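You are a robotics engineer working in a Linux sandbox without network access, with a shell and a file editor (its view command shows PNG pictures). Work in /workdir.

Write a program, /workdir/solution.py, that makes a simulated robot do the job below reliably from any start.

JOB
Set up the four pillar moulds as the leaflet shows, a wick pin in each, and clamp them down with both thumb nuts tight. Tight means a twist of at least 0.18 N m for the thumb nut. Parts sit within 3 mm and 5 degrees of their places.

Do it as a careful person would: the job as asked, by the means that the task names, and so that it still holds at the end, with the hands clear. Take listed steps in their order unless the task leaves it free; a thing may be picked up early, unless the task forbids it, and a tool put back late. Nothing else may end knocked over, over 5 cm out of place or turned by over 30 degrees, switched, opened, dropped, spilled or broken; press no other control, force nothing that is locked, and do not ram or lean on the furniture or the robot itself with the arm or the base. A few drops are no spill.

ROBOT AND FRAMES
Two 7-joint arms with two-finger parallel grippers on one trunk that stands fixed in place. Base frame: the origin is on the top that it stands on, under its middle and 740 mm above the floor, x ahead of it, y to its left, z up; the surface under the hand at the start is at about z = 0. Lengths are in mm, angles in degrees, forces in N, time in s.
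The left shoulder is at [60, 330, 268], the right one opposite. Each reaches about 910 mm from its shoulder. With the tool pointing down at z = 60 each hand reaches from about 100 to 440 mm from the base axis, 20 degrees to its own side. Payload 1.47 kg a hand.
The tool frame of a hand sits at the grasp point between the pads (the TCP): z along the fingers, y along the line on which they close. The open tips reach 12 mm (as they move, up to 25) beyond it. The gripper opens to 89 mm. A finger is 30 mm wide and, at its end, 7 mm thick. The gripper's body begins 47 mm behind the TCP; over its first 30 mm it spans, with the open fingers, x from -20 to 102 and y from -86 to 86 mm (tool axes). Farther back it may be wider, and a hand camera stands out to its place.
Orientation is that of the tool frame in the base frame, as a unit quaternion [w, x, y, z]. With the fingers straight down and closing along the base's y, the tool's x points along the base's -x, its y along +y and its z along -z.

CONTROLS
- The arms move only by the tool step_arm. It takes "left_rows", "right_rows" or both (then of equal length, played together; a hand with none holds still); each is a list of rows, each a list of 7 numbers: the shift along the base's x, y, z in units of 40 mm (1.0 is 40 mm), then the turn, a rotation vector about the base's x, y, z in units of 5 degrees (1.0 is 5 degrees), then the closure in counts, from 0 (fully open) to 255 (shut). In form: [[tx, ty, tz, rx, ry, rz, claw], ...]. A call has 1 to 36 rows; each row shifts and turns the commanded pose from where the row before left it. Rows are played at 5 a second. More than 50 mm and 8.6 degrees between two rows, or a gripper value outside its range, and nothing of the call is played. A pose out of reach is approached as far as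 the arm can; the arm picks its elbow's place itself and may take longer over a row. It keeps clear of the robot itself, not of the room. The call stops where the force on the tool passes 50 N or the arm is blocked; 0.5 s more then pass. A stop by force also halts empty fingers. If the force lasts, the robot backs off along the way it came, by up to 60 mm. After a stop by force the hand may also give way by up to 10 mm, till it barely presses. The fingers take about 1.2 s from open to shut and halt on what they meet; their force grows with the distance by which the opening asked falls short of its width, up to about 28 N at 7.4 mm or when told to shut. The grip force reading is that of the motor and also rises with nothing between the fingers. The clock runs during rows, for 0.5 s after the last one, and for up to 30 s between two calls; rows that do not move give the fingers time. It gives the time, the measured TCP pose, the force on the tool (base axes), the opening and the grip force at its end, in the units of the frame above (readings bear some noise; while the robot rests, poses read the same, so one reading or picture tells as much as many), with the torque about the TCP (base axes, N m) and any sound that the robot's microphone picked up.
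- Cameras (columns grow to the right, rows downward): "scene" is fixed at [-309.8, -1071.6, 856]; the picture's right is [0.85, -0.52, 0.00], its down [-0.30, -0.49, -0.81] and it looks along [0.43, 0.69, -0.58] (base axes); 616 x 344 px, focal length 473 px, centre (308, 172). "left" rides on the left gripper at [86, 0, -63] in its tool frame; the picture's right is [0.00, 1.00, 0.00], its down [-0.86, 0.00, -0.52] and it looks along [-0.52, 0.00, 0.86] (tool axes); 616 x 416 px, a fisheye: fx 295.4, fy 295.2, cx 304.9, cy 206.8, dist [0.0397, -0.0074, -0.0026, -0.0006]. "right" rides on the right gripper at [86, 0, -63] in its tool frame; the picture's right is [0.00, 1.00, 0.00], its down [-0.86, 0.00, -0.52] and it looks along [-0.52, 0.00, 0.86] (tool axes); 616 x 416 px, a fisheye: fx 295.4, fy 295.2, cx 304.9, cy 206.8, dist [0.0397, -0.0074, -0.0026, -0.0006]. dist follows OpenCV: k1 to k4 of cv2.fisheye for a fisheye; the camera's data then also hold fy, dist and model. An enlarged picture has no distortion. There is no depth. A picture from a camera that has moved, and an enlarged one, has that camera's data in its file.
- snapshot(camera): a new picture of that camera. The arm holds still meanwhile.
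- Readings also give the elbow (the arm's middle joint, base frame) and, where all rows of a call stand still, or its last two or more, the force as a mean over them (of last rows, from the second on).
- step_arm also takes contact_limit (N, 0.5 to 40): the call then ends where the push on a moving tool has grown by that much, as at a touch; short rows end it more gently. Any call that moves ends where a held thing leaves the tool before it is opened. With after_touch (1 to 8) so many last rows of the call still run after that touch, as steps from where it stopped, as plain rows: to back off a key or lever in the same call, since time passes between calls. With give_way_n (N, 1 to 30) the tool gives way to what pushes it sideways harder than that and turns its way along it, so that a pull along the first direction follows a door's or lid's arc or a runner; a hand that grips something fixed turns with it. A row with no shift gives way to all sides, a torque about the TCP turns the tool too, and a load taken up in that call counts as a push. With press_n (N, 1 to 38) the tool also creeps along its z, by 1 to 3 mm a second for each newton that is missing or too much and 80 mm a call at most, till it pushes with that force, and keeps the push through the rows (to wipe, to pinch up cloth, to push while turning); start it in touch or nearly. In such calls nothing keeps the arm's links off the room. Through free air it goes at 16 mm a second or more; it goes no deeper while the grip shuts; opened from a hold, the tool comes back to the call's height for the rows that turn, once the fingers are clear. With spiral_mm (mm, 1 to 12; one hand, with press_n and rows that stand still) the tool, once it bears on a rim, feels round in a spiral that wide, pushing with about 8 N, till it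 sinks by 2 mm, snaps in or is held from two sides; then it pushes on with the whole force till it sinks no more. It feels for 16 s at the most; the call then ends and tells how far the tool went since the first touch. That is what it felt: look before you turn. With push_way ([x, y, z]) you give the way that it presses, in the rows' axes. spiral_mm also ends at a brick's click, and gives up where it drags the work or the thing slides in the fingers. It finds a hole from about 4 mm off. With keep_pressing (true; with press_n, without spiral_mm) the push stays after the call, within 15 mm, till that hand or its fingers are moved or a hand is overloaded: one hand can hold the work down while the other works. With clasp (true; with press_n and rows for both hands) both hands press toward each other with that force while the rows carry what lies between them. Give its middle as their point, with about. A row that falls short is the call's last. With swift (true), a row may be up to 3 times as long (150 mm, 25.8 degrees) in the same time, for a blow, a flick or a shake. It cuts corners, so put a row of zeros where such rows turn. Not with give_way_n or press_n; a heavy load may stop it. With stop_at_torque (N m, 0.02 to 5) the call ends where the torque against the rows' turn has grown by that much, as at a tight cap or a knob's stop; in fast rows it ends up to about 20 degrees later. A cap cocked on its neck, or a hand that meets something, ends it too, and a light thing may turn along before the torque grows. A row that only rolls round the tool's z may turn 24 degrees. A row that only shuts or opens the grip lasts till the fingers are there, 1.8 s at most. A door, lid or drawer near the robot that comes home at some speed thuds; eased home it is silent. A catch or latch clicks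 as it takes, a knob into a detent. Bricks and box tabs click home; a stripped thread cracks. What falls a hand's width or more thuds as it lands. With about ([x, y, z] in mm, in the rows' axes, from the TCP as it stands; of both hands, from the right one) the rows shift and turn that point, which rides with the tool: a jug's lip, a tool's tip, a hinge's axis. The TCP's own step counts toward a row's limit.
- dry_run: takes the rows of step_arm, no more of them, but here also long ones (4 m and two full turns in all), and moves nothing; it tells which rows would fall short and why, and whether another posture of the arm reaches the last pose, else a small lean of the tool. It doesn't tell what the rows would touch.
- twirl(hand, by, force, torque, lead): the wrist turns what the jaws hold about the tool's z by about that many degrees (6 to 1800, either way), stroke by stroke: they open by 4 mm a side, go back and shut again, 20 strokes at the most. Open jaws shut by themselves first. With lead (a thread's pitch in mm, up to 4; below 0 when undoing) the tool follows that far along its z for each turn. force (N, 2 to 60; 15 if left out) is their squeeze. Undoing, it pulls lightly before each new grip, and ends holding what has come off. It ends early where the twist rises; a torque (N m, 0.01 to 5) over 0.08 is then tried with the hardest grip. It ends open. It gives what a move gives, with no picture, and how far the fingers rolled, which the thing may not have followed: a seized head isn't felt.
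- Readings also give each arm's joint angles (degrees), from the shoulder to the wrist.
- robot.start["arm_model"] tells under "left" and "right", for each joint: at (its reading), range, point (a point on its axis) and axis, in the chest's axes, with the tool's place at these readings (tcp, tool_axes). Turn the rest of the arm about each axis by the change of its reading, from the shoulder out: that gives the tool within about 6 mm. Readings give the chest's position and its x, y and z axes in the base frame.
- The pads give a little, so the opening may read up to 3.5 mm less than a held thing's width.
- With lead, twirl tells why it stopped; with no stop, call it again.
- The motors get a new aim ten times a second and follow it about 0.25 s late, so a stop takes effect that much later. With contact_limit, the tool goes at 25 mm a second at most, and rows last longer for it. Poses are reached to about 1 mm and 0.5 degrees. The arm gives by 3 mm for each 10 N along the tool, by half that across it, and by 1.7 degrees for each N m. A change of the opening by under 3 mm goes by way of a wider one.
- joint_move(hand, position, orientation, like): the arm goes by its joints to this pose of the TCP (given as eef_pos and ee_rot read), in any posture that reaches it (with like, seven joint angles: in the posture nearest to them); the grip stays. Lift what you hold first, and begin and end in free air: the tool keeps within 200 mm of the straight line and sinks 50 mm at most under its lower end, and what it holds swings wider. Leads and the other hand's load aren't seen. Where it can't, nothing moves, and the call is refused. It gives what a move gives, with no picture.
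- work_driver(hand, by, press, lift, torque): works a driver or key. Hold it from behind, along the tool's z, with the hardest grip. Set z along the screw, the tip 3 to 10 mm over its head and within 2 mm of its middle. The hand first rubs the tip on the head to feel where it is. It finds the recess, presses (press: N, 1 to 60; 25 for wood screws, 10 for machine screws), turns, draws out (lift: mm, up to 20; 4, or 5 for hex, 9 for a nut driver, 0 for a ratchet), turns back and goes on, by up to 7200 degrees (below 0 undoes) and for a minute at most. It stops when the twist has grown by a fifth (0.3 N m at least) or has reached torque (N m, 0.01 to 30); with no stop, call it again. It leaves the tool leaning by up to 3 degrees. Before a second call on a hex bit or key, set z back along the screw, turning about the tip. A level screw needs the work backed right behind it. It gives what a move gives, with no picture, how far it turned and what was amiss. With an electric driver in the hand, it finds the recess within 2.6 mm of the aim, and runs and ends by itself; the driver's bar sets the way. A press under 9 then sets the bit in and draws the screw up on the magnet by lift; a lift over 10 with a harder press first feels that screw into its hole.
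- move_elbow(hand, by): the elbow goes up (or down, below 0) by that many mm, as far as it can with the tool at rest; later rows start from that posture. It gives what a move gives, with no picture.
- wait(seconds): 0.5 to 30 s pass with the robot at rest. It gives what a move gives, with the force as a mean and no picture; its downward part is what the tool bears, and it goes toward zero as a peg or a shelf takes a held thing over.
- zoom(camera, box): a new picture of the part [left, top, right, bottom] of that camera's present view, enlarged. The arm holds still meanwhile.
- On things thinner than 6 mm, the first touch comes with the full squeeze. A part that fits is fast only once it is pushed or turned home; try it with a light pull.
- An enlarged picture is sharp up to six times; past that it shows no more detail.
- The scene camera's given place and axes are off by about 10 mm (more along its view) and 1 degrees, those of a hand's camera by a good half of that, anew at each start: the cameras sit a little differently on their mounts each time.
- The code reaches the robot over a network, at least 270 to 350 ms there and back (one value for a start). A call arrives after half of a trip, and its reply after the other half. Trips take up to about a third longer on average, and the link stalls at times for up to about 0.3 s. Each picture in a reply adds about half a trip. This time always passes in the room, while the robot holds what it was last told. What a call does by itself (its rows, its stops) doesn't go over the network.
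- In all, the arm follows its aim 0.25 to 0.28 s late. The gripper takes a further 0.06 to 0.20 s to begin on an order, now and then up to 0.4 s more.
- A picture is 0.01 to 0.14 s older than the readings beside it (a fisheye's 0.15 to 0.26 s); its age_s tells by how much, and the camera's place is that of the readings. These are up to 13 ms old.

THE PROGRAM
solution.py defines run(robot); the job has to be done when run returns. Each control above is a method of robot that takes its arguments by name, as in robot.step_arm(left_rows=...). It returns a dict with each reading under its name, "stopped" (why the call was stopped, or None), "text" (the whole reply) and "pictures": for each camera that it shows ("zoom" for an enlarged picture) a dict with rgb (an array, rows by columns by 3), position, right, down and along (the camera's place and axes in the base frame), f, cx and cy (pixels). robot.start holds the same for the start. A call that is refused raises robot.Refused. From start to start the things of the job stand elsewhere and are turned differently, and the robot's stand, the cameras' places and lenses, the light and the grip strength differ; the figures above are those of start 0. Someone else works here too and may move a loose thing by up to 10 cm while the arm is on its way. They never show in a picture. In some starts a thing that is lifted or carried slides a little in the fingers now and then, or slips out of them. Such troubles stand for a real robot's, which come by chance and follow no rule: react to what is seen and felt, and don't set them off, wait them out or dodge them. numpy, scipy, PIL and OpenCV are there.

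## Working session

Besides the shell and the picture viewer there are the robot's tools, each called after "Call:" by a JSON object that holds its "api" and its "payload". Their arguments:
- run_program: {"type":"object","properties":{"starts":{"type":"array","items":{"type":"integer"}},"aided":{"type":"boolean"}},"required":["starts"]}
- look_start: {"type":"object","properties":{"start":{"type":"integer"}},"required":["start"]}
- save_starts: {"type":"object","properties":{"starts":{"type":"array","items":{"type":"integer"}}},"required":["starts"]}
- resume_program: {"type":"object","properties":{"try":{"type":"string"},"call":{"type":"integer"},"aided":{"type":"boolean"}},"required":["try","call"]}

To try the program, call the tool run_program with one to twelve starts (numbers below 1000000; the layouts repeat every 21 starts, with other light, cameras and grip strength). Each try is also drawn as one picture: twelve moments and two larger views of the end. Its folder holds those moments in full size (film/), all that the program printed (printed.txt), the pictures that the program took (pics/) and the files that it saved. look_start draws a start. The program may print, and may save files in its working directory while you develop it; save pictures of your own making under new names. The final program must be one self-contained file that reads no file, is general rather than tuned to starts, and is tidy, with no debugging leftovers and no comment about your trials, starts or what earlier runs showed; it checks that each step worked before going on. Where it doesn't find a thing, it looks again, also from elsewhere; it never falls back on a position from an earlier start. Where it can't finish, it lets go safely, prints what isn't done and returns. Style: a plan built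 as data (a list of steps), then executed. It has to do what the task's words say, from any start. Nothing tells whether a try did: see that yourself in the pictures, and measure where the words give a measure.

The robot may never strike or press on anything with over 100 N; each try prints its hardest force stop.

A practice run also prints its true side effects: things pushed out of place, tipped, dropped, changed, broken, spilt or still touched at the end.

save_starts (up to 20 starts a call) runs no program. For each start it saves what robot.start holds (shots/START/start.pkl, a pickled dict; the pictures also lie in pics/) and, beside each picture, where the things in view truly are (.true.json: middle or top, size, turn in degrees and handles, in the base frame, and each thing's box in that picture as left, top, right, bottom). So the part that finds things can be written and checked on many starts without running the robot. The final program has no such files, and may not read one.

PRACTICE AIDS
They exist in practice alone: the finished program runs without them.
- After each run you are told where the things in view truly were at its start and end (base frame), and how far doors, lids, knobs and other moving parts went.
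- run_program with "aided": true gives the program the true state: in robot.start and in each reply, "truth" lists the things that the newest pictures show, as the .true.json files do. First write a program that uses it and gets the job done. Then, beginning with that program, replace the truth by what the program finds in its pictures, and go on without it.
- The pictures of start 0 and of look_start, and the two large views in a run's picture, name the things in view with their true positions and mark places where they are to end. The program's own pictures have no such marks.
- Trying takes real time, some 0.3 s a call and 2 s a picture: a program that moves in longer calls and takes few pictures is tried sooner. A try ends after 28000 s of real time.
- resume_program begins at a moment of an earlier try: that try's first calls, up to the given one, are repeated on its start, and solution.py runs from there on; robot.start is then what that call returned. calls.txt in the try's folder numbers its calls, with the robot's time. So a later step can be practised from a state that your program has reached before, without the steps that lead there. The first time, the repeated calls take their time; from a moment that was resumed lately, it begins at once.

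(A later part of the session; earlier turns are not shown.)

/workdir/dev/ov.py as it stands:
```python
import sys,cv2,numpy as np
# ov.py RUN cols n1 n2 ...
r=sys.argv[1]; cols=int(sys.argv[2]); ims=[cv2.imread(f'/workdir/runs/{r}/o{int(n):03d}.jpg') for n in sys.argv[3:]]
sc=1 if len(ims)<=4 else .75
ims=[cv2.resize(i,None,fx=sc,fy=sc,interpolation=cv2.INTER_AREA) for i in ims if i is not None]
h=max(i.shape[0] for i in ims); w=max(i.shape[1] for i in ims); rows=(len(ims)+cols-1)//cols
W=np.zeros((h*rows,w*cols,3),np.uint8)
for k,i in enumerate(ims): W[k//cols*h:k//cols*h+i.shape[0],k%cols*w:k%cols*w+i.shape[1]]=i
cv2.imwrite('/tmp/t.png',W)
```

```bash
cd /workdir; python3 dev/ov.py 025_start86 4 99 100 105 106 107 108 113 114; cat src/b_kit.py src/c_hand.py
```

```text
# ------------------------------------------------------------------- the kit

COLOURS = ("red", "yellow", "green", "blue")
RINGS = ("foot", "cap")
RING_RADIUS = dict(zip(COLOURS, (29.0, 26.0, 23.0, 20.0)))
TUBE_RADIUS = dict(zip(COLOURS, (24.0, 21.0, 18.0, 15.0)))
RECESS_AT = dict(zip(COLOURS, (-100.0, -26.0, 42.0, 104.0)))   # along the plate
HEIGHT = {"foot": 20.0, "pin": 100.0, "tube": 90.0, "cap": 14.0, "bar": 14.0, "nut": 16.8, "plate": 16.0}
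PLATE_HALF = (165.0, 45.0)
BAR_HALF = (162.0, 8.0)
STUD_AT, STUD_RADIUS, STUD_TOP = 150.0, 3.0, 140.0
RECESS_PLAY = 0.9
PIN_RADIUS, DISC_RADIUS, DISC_HEIGHT = 2.45, 11.0, 4.0
TUBE_WALL = 2.7
HOLE_RADIUS, CHAMFER = 4.3, 0.25
NUT_RADIUS, BOSS_RADIUS, BOSS_HEIGHT, PITCH = 14.6, 7.8, 7.3, 1.0
LEAFLET_HALF, LEAFLET_LENGTH, LEAFLET_LEAN = 210.0, 297.0, 28.3
LEAFLET_DEPTH = 195.0    # its stand reaches back to the wall
SEAT_Z = {"foot": 10.0, "pin": 15.0, "tube": 20.0, "cap": 102.0, "bar": 116.0, "nut": 136.2}     # underside, in place
ENTRY_Z = {"foot": 16.0, "pin": 20.0, "tube": 30.0, "cap": 111.0, "bar": 140.0, "nut": 140.0}   # where it begins to fit
CLAMPED_Z = 130.0        # the underside of a nut that is screwed down
GRIP_Z = {"foot": 8.0, "pin": 55.0, "tube": 62.0, "cap": 2.5, "bar": 2.5, "nut": 5.0}            # finger tips, on the part


OUTLINE, CREASE, DETAIL = range(3)     # an edge counts in the outline only, wherever it shows, or only from close by


class Shape:
    """The edges of a part in its own frame, whose origin is the middle of its underside.

    An edge is a row of points, each with its tangent and the normals of the two
    faces that meet there.  `channel` and `sign` tell how the outline stands out.
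    """

    def __init__(self, channel="grey", sign=0):
        self.channel, self.sign = channel, sign
        self.samples = np.zeros((0, 4, 3))
        self.roles = np.zeros(0, int)
        self.walls = []

    def add(self, points, tangents, face_a, face_b, role):
        rows = np.stack(np.broadcast_arrays(points, tangents, face_a, face_b), axis=1)
        self.samples = np.concatenate([self.samples, rows])
        self.roles = np.concatenate([self.roles, np.full(len(rows), role)])
        return self

    def circle(self, radius, z, role=OUTLINE, face=1, x=0.0, count=64):
        angle = (np.arange(count) + 0.5) * 2 * np.pi / count
        out = np.column_stack([np.cos(angle), np.sin(angle), np.zeros(count)])
        return self.add(out * radius + [x, 0, z], np.cross(UP, out), face * UP, out, role)

    def hole(self, radius, z, role=CREASE, face=1, x=0.0, count=48):
        self.circle(radius, z, role, face, x, count).samples[-count:, 3] = face * UP
        return self

    def wall(self, radius, low, high, count=10, taper=0.0):
        heights = np.linspace(low, high, count + 2)[1:-1]
        self.walls.append((radius - taper * (heights - low), heights, taper))
        return self

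    def cylinder(self, radius, low, high):
        return self.circle(radius, high, DETAIL).circle(radius, low, face=-1).wall(radius, low, high, 3)

    def box(self, half_x, half_y, height, spacing, role):
        half, eye = np.array([half_x, half_y, height / 2]), np.eye(3)
        for along in range(3):
            a, b = (along + 1) % 3, (along + 2) % 3
            count = max(4, int(2 * half[along] / spacing))
            row = np.outer(np.linspace(-1, 1, count + 2)[1:-1] * half[along], eye[along]) + UP * height / 2
            for face_a in (eye[a], -eye[a]):
                for face_b in (eye[b], -eye[b]):
                    self.add(row + (face_a + face_b) * half, eye[along], face_a, face_b, role)
        return self

    def seen_from(self, eye, close):
        """Points, tangents, outward directions and contrast signs of the edges that show."""
        points, tangents, face_a, face_b = self.samples.transpose(1, 0, 2)
        front_a, front_b = (np.sum((eye - points) * face, axis=1) > 0 for face in (face_a, face_b))
        outline = front_a != front_b
        shown = outline | front_a & ((self.roles == CREASE) | (self.roles == DETAIL) & close)
        rows = [(points[shown], tangents[shown], (face_a + face_b)[shown], self.sign * outline[shown])]
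        distance = np.hypot(*eye[:2])
        for radii, heights, taper in self.walls:
            cosine = (radii[0] - taper * (eye[2] - heights[0])) / max(distance, 1e-6)
            for side in (-1, 1) if abs(cosine) < 0.77 else ():
                angle = np.arctan2(eye[1], eye[0]) + side * np.arccos(cosine)
                out = np.tile([np.cos(angle), np.sin(angle), 0], (len(heights), 1))
                rows.append((out * radii[:, None] + np.outer(heights, UP), UP - taper * out,
                             out, np.full(len(heights), self.sign)))
        return [np.concatenate(column) for column in zip(*rows)]


def disc_shape():
    return (Shape().circle(DISC_RADIUS - 0.3, DISC_HEIGHT - 0.2, DETAIL, count=40)
            .circle(DISC_RADIUS - 0.1, 0.5, face=-1, count=40))


@lru_cache
def shape_of(kind, colour=None, sunk=False):
    height = HEIGHT[kind]
    if kind in RINGS:
        radius = RING_RADIUS[colour]
        shape = Shape(colour, 1).cylinder(radius - 0.15, 5.0 if sunk else 1.3 if kind == "foot" else 0.3, height - 0.3)
        if kind == "foot":
            return shape.hole(radius - 3.15, height, DETAIL)
        return (shape.hole(radius - 7.05, height, DETAIL).hole(radius - 3.2, 0, DETAIL, face=-1)
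                .hole(7.5, height, DETAIL, count=20).hole(3.15, height, DETAIL, count=20))
    if kind == "tube":
        radius = TUBE_RADIUS[colour]
        return (Shape().circle(radius - 0.3, height, CREASE, count=48).hole(radius - TUBE_WALL, height, count=64)
                .circle(radius, 0, face=-1, count=48).hole(radius - TUBE_WALL, 0, face=-1).wall(radius, 0, height, count=14))
    if kind == "pin":
        return (disc_shape().wall(PIN_RADIUS, DISC_HEIGHT, height - 6, count=18)
                .wall(PIN_RADIUS, height - 5, height, count=10, taper=0.36).circle(0.7, height, count=24))
    if kind == "nut":
        return (Shape("light", -1).circle(NUT_RADIUS - 1, height).circle(NUT_RADIUS, BOSS_HEIGHT, face=-1)
                .wall(NUT_RADIUS, BOSS_HEIGHT, height - 1, 3).hole(3.3, height, DETAIL, count=40)
                .hole(BOSS_RADIUS, 0, DETAIL, face=-1, count=24).hole(3.3, 0, DETAIL, face=-1, count=24))
    if kind == "bar":
        shape = Shape().box(BAR_HALF[0] - CHAMFER, BAR_HALF[1] - CHAMFER, height, 6, DETAIL)
        for x in (-STUD_AT, STUD_AT):
            shape.hole(HOLE_RADIUS, height, x=x, count=16).hole(HOLE_RADIUS, 0, x=x, count=16, face=-1)
        return shape
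    shape = Shape("light", -1).box(*PLATE_HALF, height, 6, OUTLINE)
    for colour in COLOURS:
        shape.hole(RING_RADIUS[colour] + RECESS_PLAY, height, x=RECESS_AT[colour])
    return shape


def leaflet_shape():
    up, front, side = turn_y(LEAFLET_LEAN) @ UP, turn_y(LEAFLET_LEAN) @ [-1, 0, 0], np.array([0.0, 1, 0])
    shape, share = Shape(), np.linspace(0, 1, 30)[:, None]
    for end in (-1, 1):
        shape.add(end * LEAFLET_HALF * side + share * LEAFLET_LENGTH * up, up, front, end * side, CREASE)
        shape.add((2 * share - 1) * LEAFLET_HALF * side + (end > 0) * LEAFLET_LENGTH * up, side, front, end * up, CREASE)
    return shape


LEAFLET_SHAPE = leaflet_shape()
HELD_PIN_SHAPE = disc_shape().wall(PIN_RADIUS, 12, 45, count=5)
STUD_SHAPE = Shape().hole(2.0, 0, count=24).circle(STUD_RADIUS, -1.5, count=24).wall(STUD_RADIUS, -24, -2)


@dataclass(eq=False)
class Part:
    kind: str
    colour: str = None       # for a tube: the colour of the foot that it fits
    pose: Pose = None

    def __str__(self):
        return f"{self.colour} {self.kind}" if self.colour else self.kind

    @property
    def shape(self):
        in_recess = self.kind == "foot" and self.pose is not None and abs(self.pose.at[2] - SEAT_Z["foot"]) < 3
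        return shape_of(self.kind, self.colour, in_recess)

    @property
    def height(self):
        return HEIGHT[self.kind]

    @property
    def radius(self):
        if self.kind in RINGS:
            return RING_RADIUS[self.colour]
        if self.kind == "tube":
            return TUBE_RADIUS[self.colour]
        return {"pin": PIN_RADIUS, "nut": NUT_RADIUS, "bar": BAR_HALF[1], "plate": PLATE_HALF[1]}[self.kind]

    @property
    def width(self):
        """The width at which the fingers hold it."""
        return self.height if self.kind == "bar" and not self.upright else 2 * self.radius

    @property
    def upright(self):
        return self.pose.lean < 20

    @property
    def middle(self):
        return self.middle_at(self.pose)

    @property
    def top(self):
        return self.outline(self.pose)[:, 2].max()

    def middle_at(self, pose):
        return pose.apply(UP * self.height / 2)

    def centred(self, frame, axes):
        """Its pose when its middle is at a frame's origin and it has these axes in that frame."""
        return frame @ Pose(0 * UP, axes) @ Pose(-UP * self.height / 2)

    def outline(self, pose):
        """Its corner points, were it at this pose."""
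        return pose.apply(np.concatenate(self.hulls()))

    def flipped(self, pose):
        """The pose in which it takes up the same room, end for end."""
        return pose @ Pose(UP * self.height, turn_y(180))

    def blocks(self):
        """The room that it takes up."""
        at, yaw = self.pose.at, self.pose.yaw
        if self.kind == "plate":
            return [Block(at, 0, self.height, PLATE_HALF, yaw)] \
                + [Block(self.pose.apply([x, 0, 0]), STUD_RADIUS, STUD_TOP) for x in (-STUD_AT, STUD_AT)]
        top = self.top
        if self.kind == "bar":
            return [Block(self.middle, 0, top, BAR_HALF, yaw)]
        axis = self.pose.axes[:, 2]
        rounding = self.radius * abs(axis[2])
        body = Block(self.middle, rounding, top, (np.hypot(*axis[:2]) * self.height / 2, self.radius - rounding), heading(axis))
        return [body, Block(at, DISC_RADIUS, at[2] + (DISC_HEIGHT if self.upright else DISC_RADIUS))] if self.kind == "pin" else [body]

    def distance(self, pose, points):
        """How far these points are from the round part, were it at this pose."""
        x, y, z = pose.inverse().apply(points).T
        return outside(np.hypot(x, y) - self.radius, np.abs(z - self.height / 2) - self.height / 2).min()

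    def hold_in(self, tool):
        """Its pose in a tool that grips it; a tube's top is the end nearer to the hand."""
        hold = tool.inverse() @ self.pose
        hold = self.flipped(hold) if self.kind == "tube" and hold.lean < 90 else hold
        return hold.shifted(-self.middle_at(hold) * [0, 1, 0])

    def overlaps(self, pose):
        """Whether something else at this pose would stand where this part does."""
        return min(block.beside(pose.at) for block in self.blocks()) < 6

    def coincides(self, other):
        """Whether a like part is in the same place."""
        return self.kind == other.kind and np.linalg.norm(self.middle - other.middle) < 8

    def hulls(self):
        """Corner points of its convex pieces, in its own frame."""
        rim = self.shape.samples[:, 0]
        if self.kind == "plate":
            stud = STUD_SHAPE.samples[:, 0] * [1, 1, 0]
            return [rim] + [np.concatenate([stud + [x, 0, z] for z in (0, STUD_TOP)]) for x in (-STUD_AT, STUD_AT)]
        if self.kind == "pin":
            disc = rim[rim[:, 2] < 10]
            return [disc, np.concatenate([disc * [0.25, 0.25, 0] + UP * z for z in (0, self.height)])]
        return [rim]


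# ---------------------------------------------------------- the hand's shape

CAMERA_ON_TOOL = Pose([86, 0, -63], np.array([[0, -0.8561, -0.5168], [1, 0, 0], [0, -0.5168, 0.8561]]))
FULL_OPENING = 89.0


def tip_reach(opening):
    """How far the finger tips stand beyond the TCP."""
    return float(np.sqrt(55.0 ** 2 - (opening / 2 - 9.7) ** 2) - 29.9)


def finger_hulls(opening):
    """Corner points of the convex pieces of both fingers, in the tool frame."""
    gap, tip = opening / 2, tip_reach(opening)
    knuckle = (np.interp(opening, [0, 47, 89], [52, 72, 86]), np.interp(opening, [0, 47, 89], [-36, -46, -63]))
    pad = [(15, gap, tip), (15, gap + 7.5, tip), (15, gap, tip - 33), (15, gap + 13, tip - 33)]
    links = [(15, gap + 1, tip - 33), (15, gap + 15, tip - 33), (15, min(gap + 2, 30), -46), (9, *knuckle),
             (9, knuckle[0] - 4, knuckle[1] + 8), (9, 50, knuckle[1] - 22)]
    return [np.array([(sx * x, sy * y, z) for x, y, z in piece for sx in (-1, 1)])
            for piece in (pad, links) for sy in (-1, 1)]


def slab(*levels):
    """Corner points of a convex piece, given as (z, x from, x to, half width in y) at some levels."""
    return np.array([(x, sy * y, z) for z, x0, x1, y in levels for x in (x0, x1) for sy in (-1, 1)], float)


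PALM_HULL = slab((-45, -21, 21, 51), (-100, -24, 24, 51), (-145, -24, 24, 43))
BODY_HULLS = [PALM_HULL,
              slab((-45, -22, 22, 25), (-100, -32, 32, 20), (-145, -37, 37, 18)),
              slab((-76, -57, -30, 15), (-113, -57, -30, 15)),                      # connector box
              slab((-59, 88, 94, 15), (-72, 70, 103, 15), (-93, 80, 100, 15)),      # camera
              slab((-80, 74, 80, 6), (-108, 30, 50, 6), (-120, 30, 34, 6)),         # its stalk
              slab((-145, -38, 38, 50), (-270, -45, 45, 50))]                       # wrist
BODY_POINTS = surface(BODY_HULLS[:-1], 5)


@lru_cache
def hand_points(opening, spacing):
    return surface(finger_hulls(opening) + BODY_HULLS, spacing)
```

View /tmp/t.png

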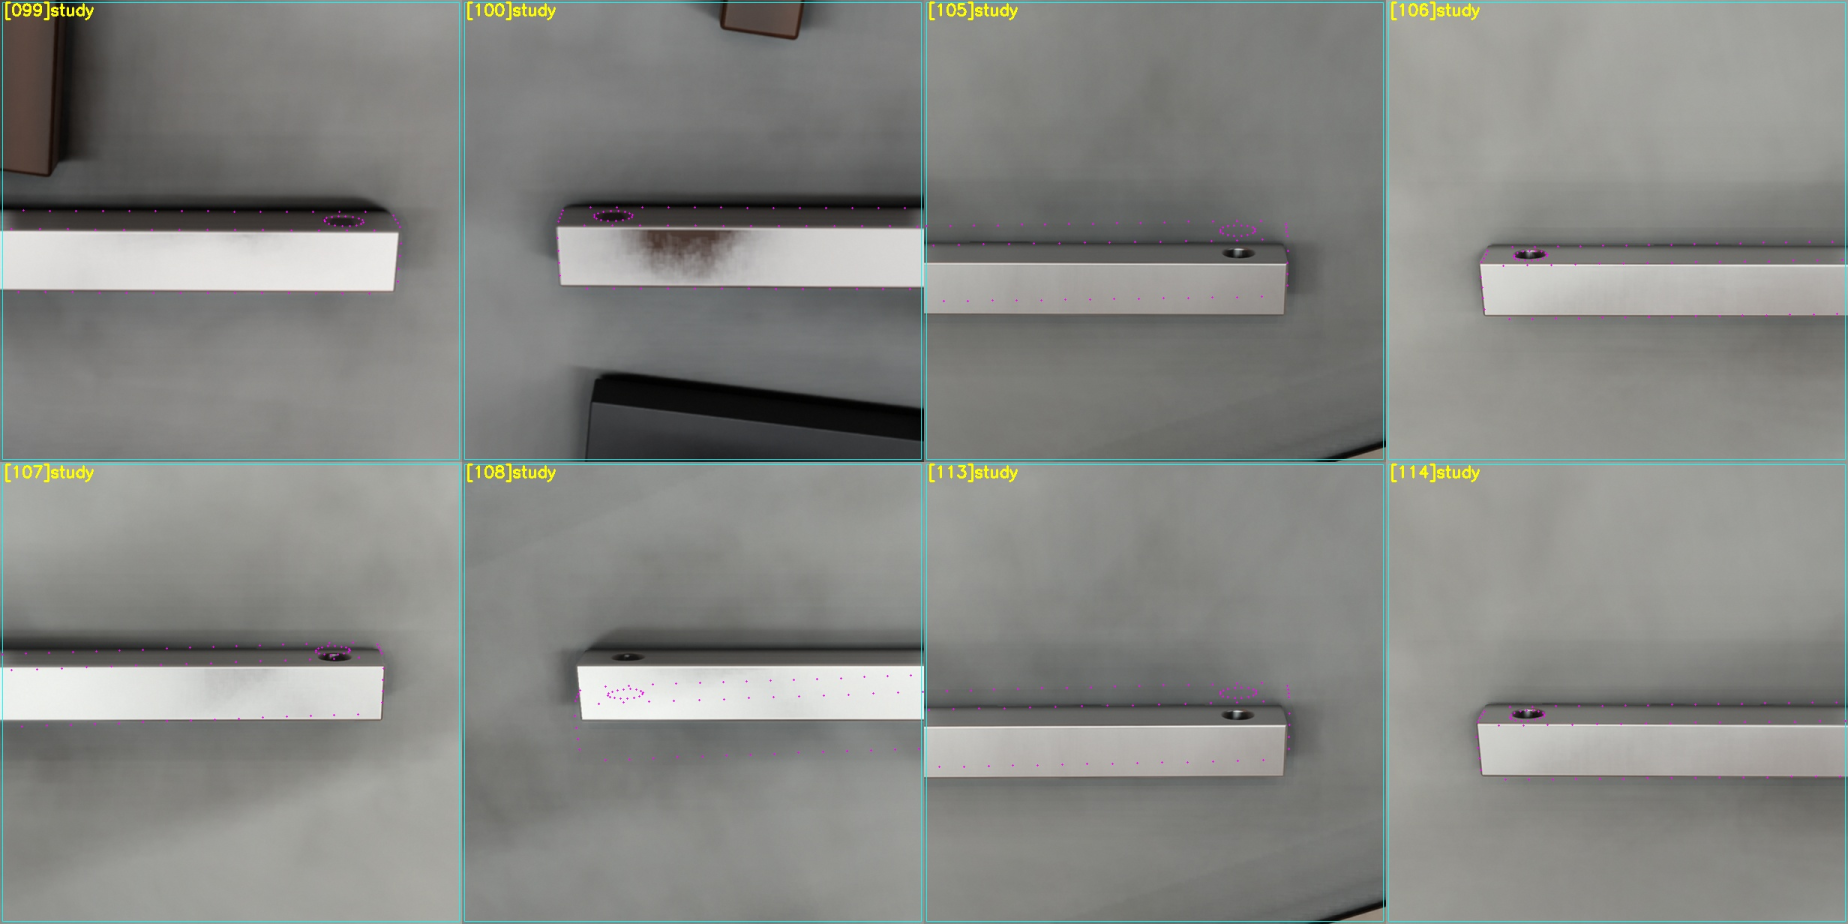

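```bash
cd /workdir; grep -n "^STEP\|TROUBLE\|^seat\|^stud" runs/025_start77/log.txt | cut -c1-140 | sed -n 1,110p
```

```text
47:STEP set in the foot of the red mould call 84 t=181
53:seat [-0.21 -0.21  0.  ] 1.0 19 [028]
57:STEP set in the foot of the yellow mould call 113 t=234
63:seat [ 0.3  -0.31  0.  ] 1.0 45 [033]
68:STEP set in the foot of the green mould call 140 t=277
74:seat [ 0.02 -0.03  0.  ] 1.0 32 [038]
78:STEP set in the foot of the blue mould call 163 t=317
84:seat [-0.45 -0.23  0.  ] 1.0 26 [043]
88:STEP set in the pin of the red mould call 189 t=360
93:seat [0.28 0.2  0.  ] 0.99 96 [047]
98:STEP set in the pin of the yellow mould call 212 t=400
103:seat [0.43 0.37 0.  ] 0.74 94 [051]
109:STEP set in the pin of the green mould call 235 t=440
114:seat [0.02 0.5  0.  ] 0.85 90 [055]
118:STEP set in the pin of the blue mould call 257 t=472
123:seat [ 0.38 -0.02  0.  ] 0.92 87 [059]
129:STEP set in the tube of the red mould call 286 t=521
135:seat [0.49 0.03 0.  ] 0.98 116 [064]
139:STEP set in the tube of the yellow mould call 312 t=570
144:seat [-0.16  0.49  0.  ] 0.93 143 [068]
148:STEP set in the tube of the green mould call 336 t=604
153:seat [-0.18  0.39  0.  ] 0.76 144 [072]
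157:STEP set in the tube of the blue mould call 360 t=643
162:seat [0.14 0.61 0.  ] 0.91 145 [076]
166:STEP set in the cap of the red mould call 382 t=675
172:TROUBLE the right arm did not get through (None) 
175:STEP set in the cap of the red mould call 410 t=734
182:TROUBLE the left arm did not get through (stopped in row 22 (left hand): the held thing left the tool; the commanded pose is now the mea
194:study red cap [152.95  64.9   -0.12] 0.0 0.06 0.97 1.0 [087]
195:study red cap [152.95  64.9   -0.12] 0.0 0.06 0.97 1.0 [088]
196:study red cap [152.95  64.9   -0.12] 0.0 0.06 0.97 1.0 [089]
197:STEP set in the cap of the red mould call 462 t=834
204:seat [0.04 0.13 0.  ] 0.98 80 [093]
208:STEP set in the cap of the yellow mould call 490 t=884
214:seat [-0.46  0.17  0.  ] 1.0 94 [098]
218:STEP set in the cap of the green mould call 513 t=921
224:seat [0.13 0.38 0.  ] 0.98 95 [103]
228:STEP set in the cap of the blue mould call 542 t=973
235:seat [0.06 0.71 0.  ] 0.99 111 [108]
239:STEP set in the bar call 570 t=1024
240:stud [0.54 0.85 0.  ] 1.0 [110]
241:stud [ 0.29 -0.3   0.  ] 1.0 [111]
243:study bar [438.12 224.16  14.08] 87.72 0.08 0.99 0.33 [112]
244:study bar [438.12 224.16  14.08] 87.72 0.08 0.99 0.33 [113]
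245:study bar [438.12 224.16  14.08] 87.72 0.08 0.99 0.33 [114]
246:study bar [438.12 224.16  14.08] 87.72 0.08 0.99 0.33 [115]
254:STEP screw on the nut at the red end call 622 t=1115
260:seat [-0.18  0.12  0.  ] 1.0 44 [122]
266:STEP run down the nut at the red end call 648 t=1170
273:STEP screw on the nut at the blue end call 664 t=1285
283:seat [0.1  0.05 0.  ] 0.87 44 [132]
289:STEP run down the nut at the blue end call 693 t=1357
297:STEP tighten the nut at the blue end call 709 t=1460
301:STEP tighten the nut at the red end call 717 t=1517
305:TROUBLE the nut is not where it was 
312:study nut [324.19 313.6  149.39] -176.62 89.42 0.42 1.0 [147]
313:study nut [324.19 313.6  149.39] -176.62 89.42 0.42 1.0 [148]
314:study nut [324.19 313.6  149.39] -176.62 89.42 0.42 1.0 [149]
319:study nut [268.94 216.52  17.06] -176.23 84.15 0.35 1.0 [150]
320:study nut [268.94 216.52  17.06] -176.23 84.15 0.35 1.0 [151]
321:study nut [268.94 216.52  17.06] -176.23 84.15 0.35 1.0 [152]
322:study nut [256.23 270.28   7.82] 3.1 21.02 0.18 1.0 [153]
323:study nut [256.23 270.28   7.82] 3.1 21.02 0.18 1.0 [154]
324:study nut [256.23 270.28   7.82] 3.1 21.02 0.18 1.0 [155]
325:study nut [430.48 315.36  11.34] 87.56 88.04 0.55 1.0 [156]
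326:study nut [430.48 315.36  11.34] 87.56 88.04 0.55 1.0 [157]
327:study nut [430.48 315.36  11.34] 87.56 88.04 0.55 1.0 [158]
329:study nut [291.97 314.05  34.73] -173.77 89.64 0.39 1.0 [159]
330:study nut [291.97 314.05  34.73] -173.77 89.64 0.39 1.0 [160]
331:study nut [291.97 314.05  34.73] -173.77 89.64 0.39 1.0 [161]
332:study red cap [323.59 274.47 120.14] 52.97 8.33 0.18 0.97 [162]
333:study red cap [323.59 274.47 120.14] 52.97 8.33 0.18 0.97 [163]
334:study red cap [323.59 274.47 120.14] 52.97 8.33 0.18 0.97 [164]
341:study red cap [267.21 268.3   15.96] 0.12 5.34 0.2 1.0 [165]
342:study red cap [267.21 268.3   15.96] 0.12 5.34 0.2 1.0 [166]
343:study red cap [267.21 268.3   15.96] 0.12 5.34 0.2 1.0 [167]
344:study yellow cap [308.36 208.69 119.44] 7.68 78.86 0.43 0.95 [168]
345:study yellow cap [308.36 208.69 119.44] 7.68 78.86 0.43 0.95 [169]
346:study yellow cap [308.36 208.69 119.44] 7.68 78.86 0.43 0.95 [170]
353:study yellow cap [216.33 655.34  15.91] 0.01 2.15 0.18 1.0 [171]
354:study yellow cap [216.33 655.34  15.91] 0.01 2.15 0.18 1.0 [172]
355:study yellow cap [216.33 655.34  15.91] 0.01 2.15 0.18 1.0 [173]
356:study yellow cap [283.05 181.2   25.01] -30.46 91.39 0.3 0.98 [174]
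357:study yellow cap [283.05 181.2   25.01] -30.46 91.39 0.3 0.98 [175]
358:study yellow cap [283.05 181.2   25.01] -30.46 91.39 0.3 0.98 [176]
360:study green cap [330.35 129.91 118.75] 62.96 1.11 0.16 0.97 [177]
361:study green cap [330.35 129.91 118.75] 62.96 1.11 0.16 0.97 [178]
362:study green cap [330.35 129.91 118.75] 62.96 1.11 0.16 0.97 [179]
369:STEP tighten the nut at the red end call 886 t=1890
373:TROUBLE the nut is not where it was 
379:study nut [322.92 312.9  149.9 ] 2.35 91.67 0.37 1.0 [186]
380:study nut [322.92 312.9  149.9 ] 2.35 91.67 0.37 1.0 [187]
381:study nut [322.92 312.9  149.9 ] 2.35 91.67 0.37 1.0 [188]
386:study nut [257.38 274.5   11.08] -176.16 82.04 0.37 1.0 [189]
387:study nut [257.38 274.5   11.08] -176.16 82.04 0.37 1.0 [190]
388:study nut [257.38 274.5   11.08] -176.16 82.04 0.37 1.0 [191]
389:study nut [431.41 321.08  -1.99] -0.05 3.37 0.28 1.0 [192]
390:study nut [431.41 321.08  -1.99] -0.05 3.37 0.28 1.0 [193]
391:study nut [431.41 321.08  -1.99] -0.05 3.37 0.28 1.0 [194]
392:study nut [286.19 306.04  31.35] -0.22 6.78 0.28 1.0 [195]
393:study nut [286.19 306.04  31.35] -0.22 6.78 0.28 1.0 [196]
394:study nut [286.19 306.04  31.35] -0.22 6.78 0.28 1.0 [197]
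395:study nut [269.12 206.82  14.97] 0.0 0.64 0.18 1.0 [198]
396:study nut [269.12 206.82  14.97] 0.0 0.64 0.18 1.0 [199]
397:study nut [269.12 206.82  14.97] 0.0 0.64 0.18 1.0 [200]
398:study red cap [322.13 275.9  115.69] 53.29 2.54 0.17 0.93 [201]
399:study red cap [322.13 275.9  115.69] 53.29 2.54 0.17 0.93 [202]
400:study red cap [322.13 275.9  115.69] 53.29 2.54 0.17 0.93 [203]
407:study red cap [281.92 287.9   51.24] -6.26 93.44 0.32 1.0 [204]
408:study red cap [281.92 287.9   51.24] -6.26 93.44 0.32 1.0 [205]
```

```bash
cd /workdir; sed -n '166,197p;254,311p' runs/025_start77/log.txt | cut -c1-230; grep -n "^71[0-9]\|^ *71[0-9]\|^ *70[0-9]" runs/025_start77/calls.txt | cut -c1-250; for s in 65 88 85 90 92 95 97 103 100 89; do echo $s; grep -A12 "STEP tighten" runs/025_start$s/log.txt | grep "^twirl\|^gauge" | cut -c1-170 | uniq -w 40; done
```

```text
STEP set in the cap of the red mould call 382 t=675
== red cap right 3.94 -100.0 0.0 690.4 [-20. -21.  26. 153.  12.  47. -84.] 
see red cap [ 0.02 -0.24  0.  ] 0.94 [078]
see red cap [ 0.33 -0.03  0.  ] 0.7 [079]
grip 55.8 27.3 [-0.31 -0.31  0.4 ] [-0.9 -0.3  3.6] 
short [297.59 245.24 147.  ] [323.88 273.17 169.9 ] [ 36.7  41.8  43.8  82.3 -30.   68.  -49.7] right_elbow: [217.2, -172.1, 459.9] right joints allow a turn about the tool's z of: [240.0, -140.0] chest position: [-0.1, -0.2, 267.
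TROUBLE the right arm did not get through (None) 
dry 13 right hand would fall short: row 2, 3, 4, 5, 6, 7, 8 (row 2: the arm would meet the other arm; short by 14.0 mm and 1.0 degrees; another posture of the arm reaches the last pose) 
hold [-0.04 -0.16  2.9 ] [ 0.   -0.29 -0.  ] 0.38 0.9 [080]
STEP set in the cap of the red mould call 410 t=734
== red cap left 3.18 -110.0 0.0 746.0 [ 14.  25.  50. 111. -23.  55. 145.] 
see red cap [-0.88 -0.33  0.  ] 0.99 [081]
see red cap [0.3  0.12 0.  ] 0.7 [082]
grip 57.8 27.4 [-0.85  0.06  0.32] [-0.6  0.   0.9] 
stopped stopped in row 22 (left hand): the held thing left the tool; the commanded pose is now the measured one None 
short [193.14 134.98  75.46] [323.66 273.38 169.82] [ 23.6 -39.6  41.7 172.8  37.6  44.9 106.7] st position: [-0.1, -0.2, 267.9] chest axes: [[1.0, 0.0, 0.0], [0.0, 1.0, 0.0], [0.0, 0.0, 1.0]] stopped in row 22 (left hand): the he
TROUBLE the left arm did not get through (stopped in row 22 (left hand): the held thing left the tool; the commanded pose is now the measured one) 
station left [083]
station left [084]
station left [085]
station right [086]
again ['red cap'] 
likely red cap [153.25  64.89   7.  ] 0.0 0.95 1.0 
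likely red cap [-84.63 -21.75   7.  ] 0.0 0.24 0.67 
likely red cap [-57.33 -31.87   7.  ] 0.0 0.14 1.0 
likely red cap [284.89 266.12  23.  ] 0.0 0.04 0.67 
likely red cap [320. 278.  23.] 0.0 0.0 0.0 
likely red cap [322. 318.  23.] 0.0 0.0 0.0 
study red cap [152.95  64.9   -0.12] 0.0 0.06 0.97 1.0 [087]
study red cap [152.95  64.9   -0.12] 0.0 0.06 0.97 1.0 [088]
study red cap [152.95  64.9   -0.12] 0.0 0.06 0.97 1.0 [089]
STEP set in the cap of the red mould call 462 t=834
STEP screw on the nut at the red end call 622 t=1115
== nut left 0.42 -90.0 0.0 1123.0 [-71. -31.  50. 154.  31.  53.  44.] 
see nut [ 0.43 -0.52  0.  ] 0.79 [119]
see nut [0.07 0.14 0.  ] 0.94 [120]
grip 28.3 27.8 [ 0.39  0.44 -0.22] [ 0.2  0.  -0.4] 
hold [-0.02 -0.01 -0.28] [ 0.   -0.07 -0.  ] 0.92 0.92 [121]
seat [-0.18  0.12  0.  ] 1.0 44 [122]
ready [ 0.11  0.99 -0.12] [-0.   -0.06  0.24] 
touch [ 0.41  0.19 -0.12] [-1.3 -0.5  0.5] 
twirl 450 450.0 None None [321.94 323.9  164.16] 42.7 1167.5 
gauge [-0.16  0.07 -1.84] 134.36 0.86 [123]
gauge [-0.16  0.07 -1.84] 134.36 0.86 [124]
STEP run down the nut at the red end call 648 t=1170
twirl 900 880.0 None None [320.44 324.8  164.26] 42.7 1236.1 
gauge [-2.06  0.56 -2.37] 131.99 0.85 [125]
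gauge [-2.06  0.56 -2.37] 131.99 0.85 [126]
twirl 498.79 499.0 None None [320.13 324.1  163.35] 44.1 1282.5 
gauge [ 0.16 -0.25 -1.67] 130.31 0.83 [127]
gauge [ 0.16 -0.25 -1.67] 130.31 0.83 [128]
STEP screw on the nut at the blue end call 664 t=1285
dry 19 left hand would fall short: row 2, 3, 4, 5, 6, 7, 8, 9, 10, 11, 12, 13, 14, 15, 16, 17, 18, 19 (row 2: joint 2, 7 at its end (1 is at the shoulder); short by 17.0 mm and 13.0 degrees; another posture of the arm reaches the 
dry 19 left hand would fall short: row 2, 3, 4, 5, 6, 7, 8, 9, 10, 11, 12, 13, 14, 15, 16, 17, 18, 19 (row 2: joint 2, 7 at its end (1 is at the shoulder); short by 17.0 mm and 13.0 degrees; another posture of the arm reaches the 
dry 19 left hand would fall short: row 2, 3, 4, 5, 6, 7, 8, 9, 10, 11, 12, 13, 14, 15, 16, 17, 18, 19 (row 2: joint 2, 7 at its end (1 is at the shoulder); short by 24.0 mm and 13.0 degrees; another posture of the arm reaches the 
dry 19 left hand would fall short: row 2, 3, 4, 5, 6, 7, 8, 9, 10, 11, 12, 13, 14, 15, 16, 17, 18, 19 (row 2: joint 2, 7 at its end (1 is at the shoulder); short by 26.0 mm and 13.0 degrees; another posture of the arm reaches the 
== nut left 0.81 -90.0 0.0 1291.9 [ 150.  -86.  -69.  143.  -71.  100. -155.] 
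see nut [-0.55 -1.1   0.  ] 0.72 [129]
see nut [0.63 0.64 0.  ] 0.92 [130]
grip 28.8 28.1 [ 0.49  0.25 -0.53] [-0.4  0.1  0.1] 
hold [-0.08 -0.01  0.11] [ 0.   -0.31 -0.  ] 0.84 0.86 [131]
seat [0.1  0.05 0.  ] 0.87 44 [132]
ready [-0.18 -0.32  0.59] [ 0.36 -0.09 -0.11] 
touch [ 0.02  0.08 -0.51] [-0.2 -0.1  0.1] 
twirl 450 450.0 None None [334.03  25.4  165.65] 43.1 1353.5 
gauge [ 0.06  0.05 -1.98] 134.22 0.82 [133]
gauge [ 0.06  0.05 -1.98] 134.22 0.82 [134]
STEP run down the nut at the blue end call 693 t=1357
twirl 900 900.0 None None [333.83  24.9  162.55] 41.3 1427.0 
gauge [-0.81 -0.16 -2.4 ] 131.82 0.78 [135]
gauge [-0.81 -0.16 -2.4 ] 131.82 0.78 [136]
twirl 439.23 439.0 None None [333.64  24.9  160.65] 43.0 1457.8 
stopped stopped in row 9 (left hand): the arm was blocked (forearm on something outside); the commanded pose is now the measured one None 
gauge [ 0.43 -0.59 -1.25] 130.57 0.61 [137]
gauge [ 0.43 -0.59 -1.25] 130.57 0.61 [138]
STEP tighten the nut at the blue end call 709 t=1460
twirl 720 459.0 the twist at the wrist rose to the torque asked for None [336.24  22.2  160.15] 41.0 1513.2 
gauge [ 1.35 -1.87 -1.35] 129.22 0.81 [139]
gauge [ 1.35 -1.87 -1.35] 129.22 0.81 [140]
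STEP tighten the nut at the red end call 717 t=1517
== nut left 0.04 -110.0 0.0 1523.7 [ 41. -50. -36. 158. -29.  69.  97.] 
gauge [-3.88  1.84 -3.55] 126.77 0.16 [141]
gauge [-3.88  1.84 -3.55] 126.77 0.16 [142]
TROUBLE the nut is not where it was 
station left [143]
station left [144]
station left [145]
park ('left', array([ 81.1, -57.4, -60.7, 119.7, -58.3,  78.4,  32.2])) 
station left [146]
again ['nut', 'red cap', 'yellow cap', 'green cap'] 
700:700 1430.8 s step_arm
701:701 1431.1 s zoom
702:702 1432.4 s step_arm
703:703 1433.4 s step_arm
704:704 1434.4 s step_arm
705:705 1435.4 s step_arm
706:706 1457.8 s twirl
707:707 1458.1 s zoom
708:708 1460.8 s step_arm
709:709 1461.1 s zoom
710:710 1462.5 s step_arm
711:711 1463.5 s step_arm
712:712 1464.5 s step_arm
713:713 1465.5 s step_arm
714:714 1513.2 s twirl
715:715 1513.5 s zoom
716:716 1517.0 s step_arm
717:717 1517.3 s zoom
718:718 1518.3 s dry_run
719:719 1523.7 s step_arm
65
twirl 720 436.0 the twist at the wrist rose to the torque asked for None [249.27 -83.9  159.24] 42.4 2330.0 
gauge [-0.69  0.17 -1.32] 129.3 0.67 [206]
gauge [ 0.36  0.09 -0.7 ] 130.29 0.82 [208]
twirl 720 164.0 the twist at the wrist rose to the torque asked for None [250.06 216.59 160.23] 42.4 2372.2 
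gauge [ 0.29 -0.06 -0.08] 130.21 0.8 [210]
gauge [-0.13  0.05 -0.23] 129.07 0.74 [212]
twirl 720 1.0 the twist at the wrist rose to the torque asked for None [249.66 -83.41 159.53] 41.4 2404.5 
gauge [-0.07  0.15  0.25] 129.32 0.65 [214]
88
twirl 720 600.0 it turns too hard, or the strokes slip, at about 0.23 N m None [318.03 -84.93 158.39] 44.2 1400.3 
gauge [-0.52 -0.38 -1.6 ] 129.06 0.81 [129]
gauge [0.   0.3  0.15] 129.45 0.68 [131]
gauge [0.   0.3  0.15] 129.45 0.68 [132]
twirl 720 58.0 the twist at the wrist rose to the torque asked for None [317.73 214.58 159.99] 41.0 1437.4 
gauge [ 0.03 -0.11 -0.13] 129.33 0.62 [133]
gauge [ 0.09 -0.05 -0.34] 128.72 0.82 [135]
twirl 720 21.0 the twist at the wrist rose to the torque asked for None [318.23 -85.02 159.69] 44.2 1470.5 
gauge [-0.24 -0.34  0.17] 128.89 0.76 [137]
85
twirl 720 374.0 the twist at the wrist rose to the torque asked for None [374.55 -44.02 160.36] 42.4 1348.1 
gauge [-2.04 -0.05 -1.1 ] 129.48 0.78 [126]
gauge [ 0.12  0.19 -0.07] 130.83 0.86 [128]
twirl 720 170.0 the twist at the wrist rose to the torque asked for None [407.46 254.78 161.06] 41.1 1396.8 
gauge [-0.18 -0.13 -0.87] 129.96 0.81 [130]
gauge [0.08 0.08 0.06] 129.54 0.86 [132]
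gauge [0.08 0.08 0.06] 129.54 0.86 [133]
twirl 720 22.0 the twist at the wrist rose to the torque asked for None [374.97 -43.83 159.66] 42.9 1429.8 
gauge [-0.1  -0.18  0.18] 129.73 0.79 [134]
90
twirl 720 464.0 the twist at the wrist rose to the torque asked for None [375.07  43.55 159.35] 43.1 1673.3 
gauge [ 0.02 -0.3  -1.42] 129.6 0.75 [149]
gauge [ 0.02 -0.3  -1.42] 129.6 0.75 [150]
gauge [-0.01  0.28 -0.11] 130.65 0.86 [151]
twirl 720 139.0 the twist at the wrist rose to the torque asked for None [400.48 342.75 160.55] 42.6 1718.0 
gauge [ 0.29 -0.05 -0.28] 130.37 0.82 [153]
gauge [-0.48  0.08 -0.09] 129.5 0.87 [155]
twirl 720 0.0 the twist at the wrist rose to the torque asked for None [374.88  43.85 158.45] 42.6 1748.4 
gauge [ 0.36 -0.01  0.03] 129.53 0.72 [157]
92
twirl 720 484.0 the twist at the wrist rose to the torque asked for None [ 96.47 143.97 159.96] 43.3 1446.8 
gauge [ 0.33  0.75 -1.66] 128.93 0.75 [129]
gauge [ 0.46  0.22 -0.06] 130.71 0.72 [131]
twirl 720 123.0 the twist at the wrist rose to the torque asked for None [396.07 138.96 160.36] 42.4 1495.7 
gauge [-1.01  0.29 -0.58] 130.13 0.74 [133]
gauge [0.51 0.25 0.31] 129.24 0.82 [135]
gauge [0.51 0.25 0.31] 129.24 0.82 [136]
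twirl 720 41.0 the twist at the wrist rose to the torque asked for None [ 95.87 143.47 159.76] 43.2 1536.8 
gauge [0.19 0.45 0.29] 129.53 0.71 [137]
gauge [0.19 0.45 0.29] 129.53 0.71 [138]
95
twirl 720 276.0 it turns too hard, or the strokes slip, at about 0.18 N m None [ 304.23 -158.73  160.08] 43.5 1562.2 
gauge [-0.17  0.02 -0.76] 129.63 0.8 [137]
gauge [0.02 0.15 0.49] 129.74 0.8 [139]
gauge [0.02 0.15 0.49] 129.74 0.8 [140]
twirl 720 63.0 the twist at the wrist rose to the torque asked for None [297.24 141.36 159.38] 41.9 1599.0 
gauge [-0.07  0.01 -0.25] 129.49 0.66 [141]
gauge [ 0.   -0.39 -0.64] 128.99 0.9 [143]
twirl 720 210.0 the twist at the wrist rose to the torque asked for None [ 304.13 -158.54  158.98] 43.9 1654.0 
gauge [0.03 0.37 0.27] 129.26 0.86 [145]
gauge [0.03 0.37 0.27] 129.26 0.86 [146]
97
twirl 720 374.0 the twist at the wrist rose to the torque asked for None [341.28 281.32 160.57] 42.5 1401.6 
gauge [-0.41 -0.39 -1.1 ] 129.41 0.84 [129]
gauge [ 0.12  0.28 -0.05] 130.66 0.79 [131]
twirl 720 132.0 the twist at the wrist rose to the torque asked for None [314.79 -17.58 160.18] 41.2 1446.5 
gauge [-0.01 -0.3  -0.43] 130.23 0.73 [133]
gauge [-0.2   0.49  0.3 ] 129.71 0.87 [135]
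twirl 720 0.0 the twist at the wrist rose to the torque asked for None [341.79 281.31 160.38] 42.8 1482.9 
gauge [ 0.31  0.02 -0.28] 129.43 0.79 [137]
103
twirl 720 469.0 the twist at the wrist rose to the torque asked for None [300.25 -98.39 159.96] 43.1 1918.6 
gauge [-0.28  0.06 -1.37] 129.33 0.7 [156]
gauge [-0.3   0.28  0.7 ] 131.25 0.82 [158]
twirl 720 123.0 the twist at the wrist rose to the torque asked for None [360.06 195.8  160.36] 41.3 1966.5 
gauge [ 0.2  -0.05 -0.54] 130.71 0.77 [160]
gauge [-0.48 -0.33  0.47] 129.8 0.92 [162]
twirl 720 21.0 the twist at the wrist rose to the torque asked for None [299.94 -98.89 160.25] 44.2 2003.0 
gauge [-0.9   0.23  0.07] 129.87 0.84 [164]
100
twirl 720 441.0 the twist at the wrist rose to the torque asked for None [375.08 -18.76 159.27] 44.4 1440.9 
gauge [ 0.06  0.03 -1.38] 129.44 0.83 [133]
gauge [-0.7  -0.51 -0.1 ] 130.23 0.85 [135]
twirl 720 187.0 the twist at the wrist rose to the torque asked for None [372.76 281.14 160.2 ] 44.2 1488.7 
gauge [ 0.53  0.04 -0.4 ] 129.83 0.82 [137]
gauge [-0.05  0.2  -0.5 ] 128.94 0.85 [139]
twirl 720 10.0 the twist at the wrist rose to the torque asked for None [375.06 -18.57 158.79] 42.6 1519.7 
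gauge [ 0.55 -0.11  0.29] 129.23 0.71 [141]
89
twirl 720 553.0 the twist at the wrist rose to the torque asked for None [339.35  23.54 158.97] 43.1 1474.9 
gauge [ 0.2  -0.2  -1.88] 128.93 0.61 [137]
gauge [-0.55  0.13 -0.11] 130.32 0.86 [139]
twirl 720 161.0 the twist at the wrist rose to the torque asked for None [337.15 323.83 159.66] 43.1 1520.9 
gauge [ 0.79 -0.16 -0.39] 129.94 0.68 [141]
gauge [-0.42  0.64  0.13] 129.07 0.81 [143]
twirl 720 11.0 the twist at the wrist rose to the torque asked for None [339.57  24.33 158.66] 43.1 1549.6 
gauge [ 0.22 -0.4   0.05] 129.12 0.75 [145]
```

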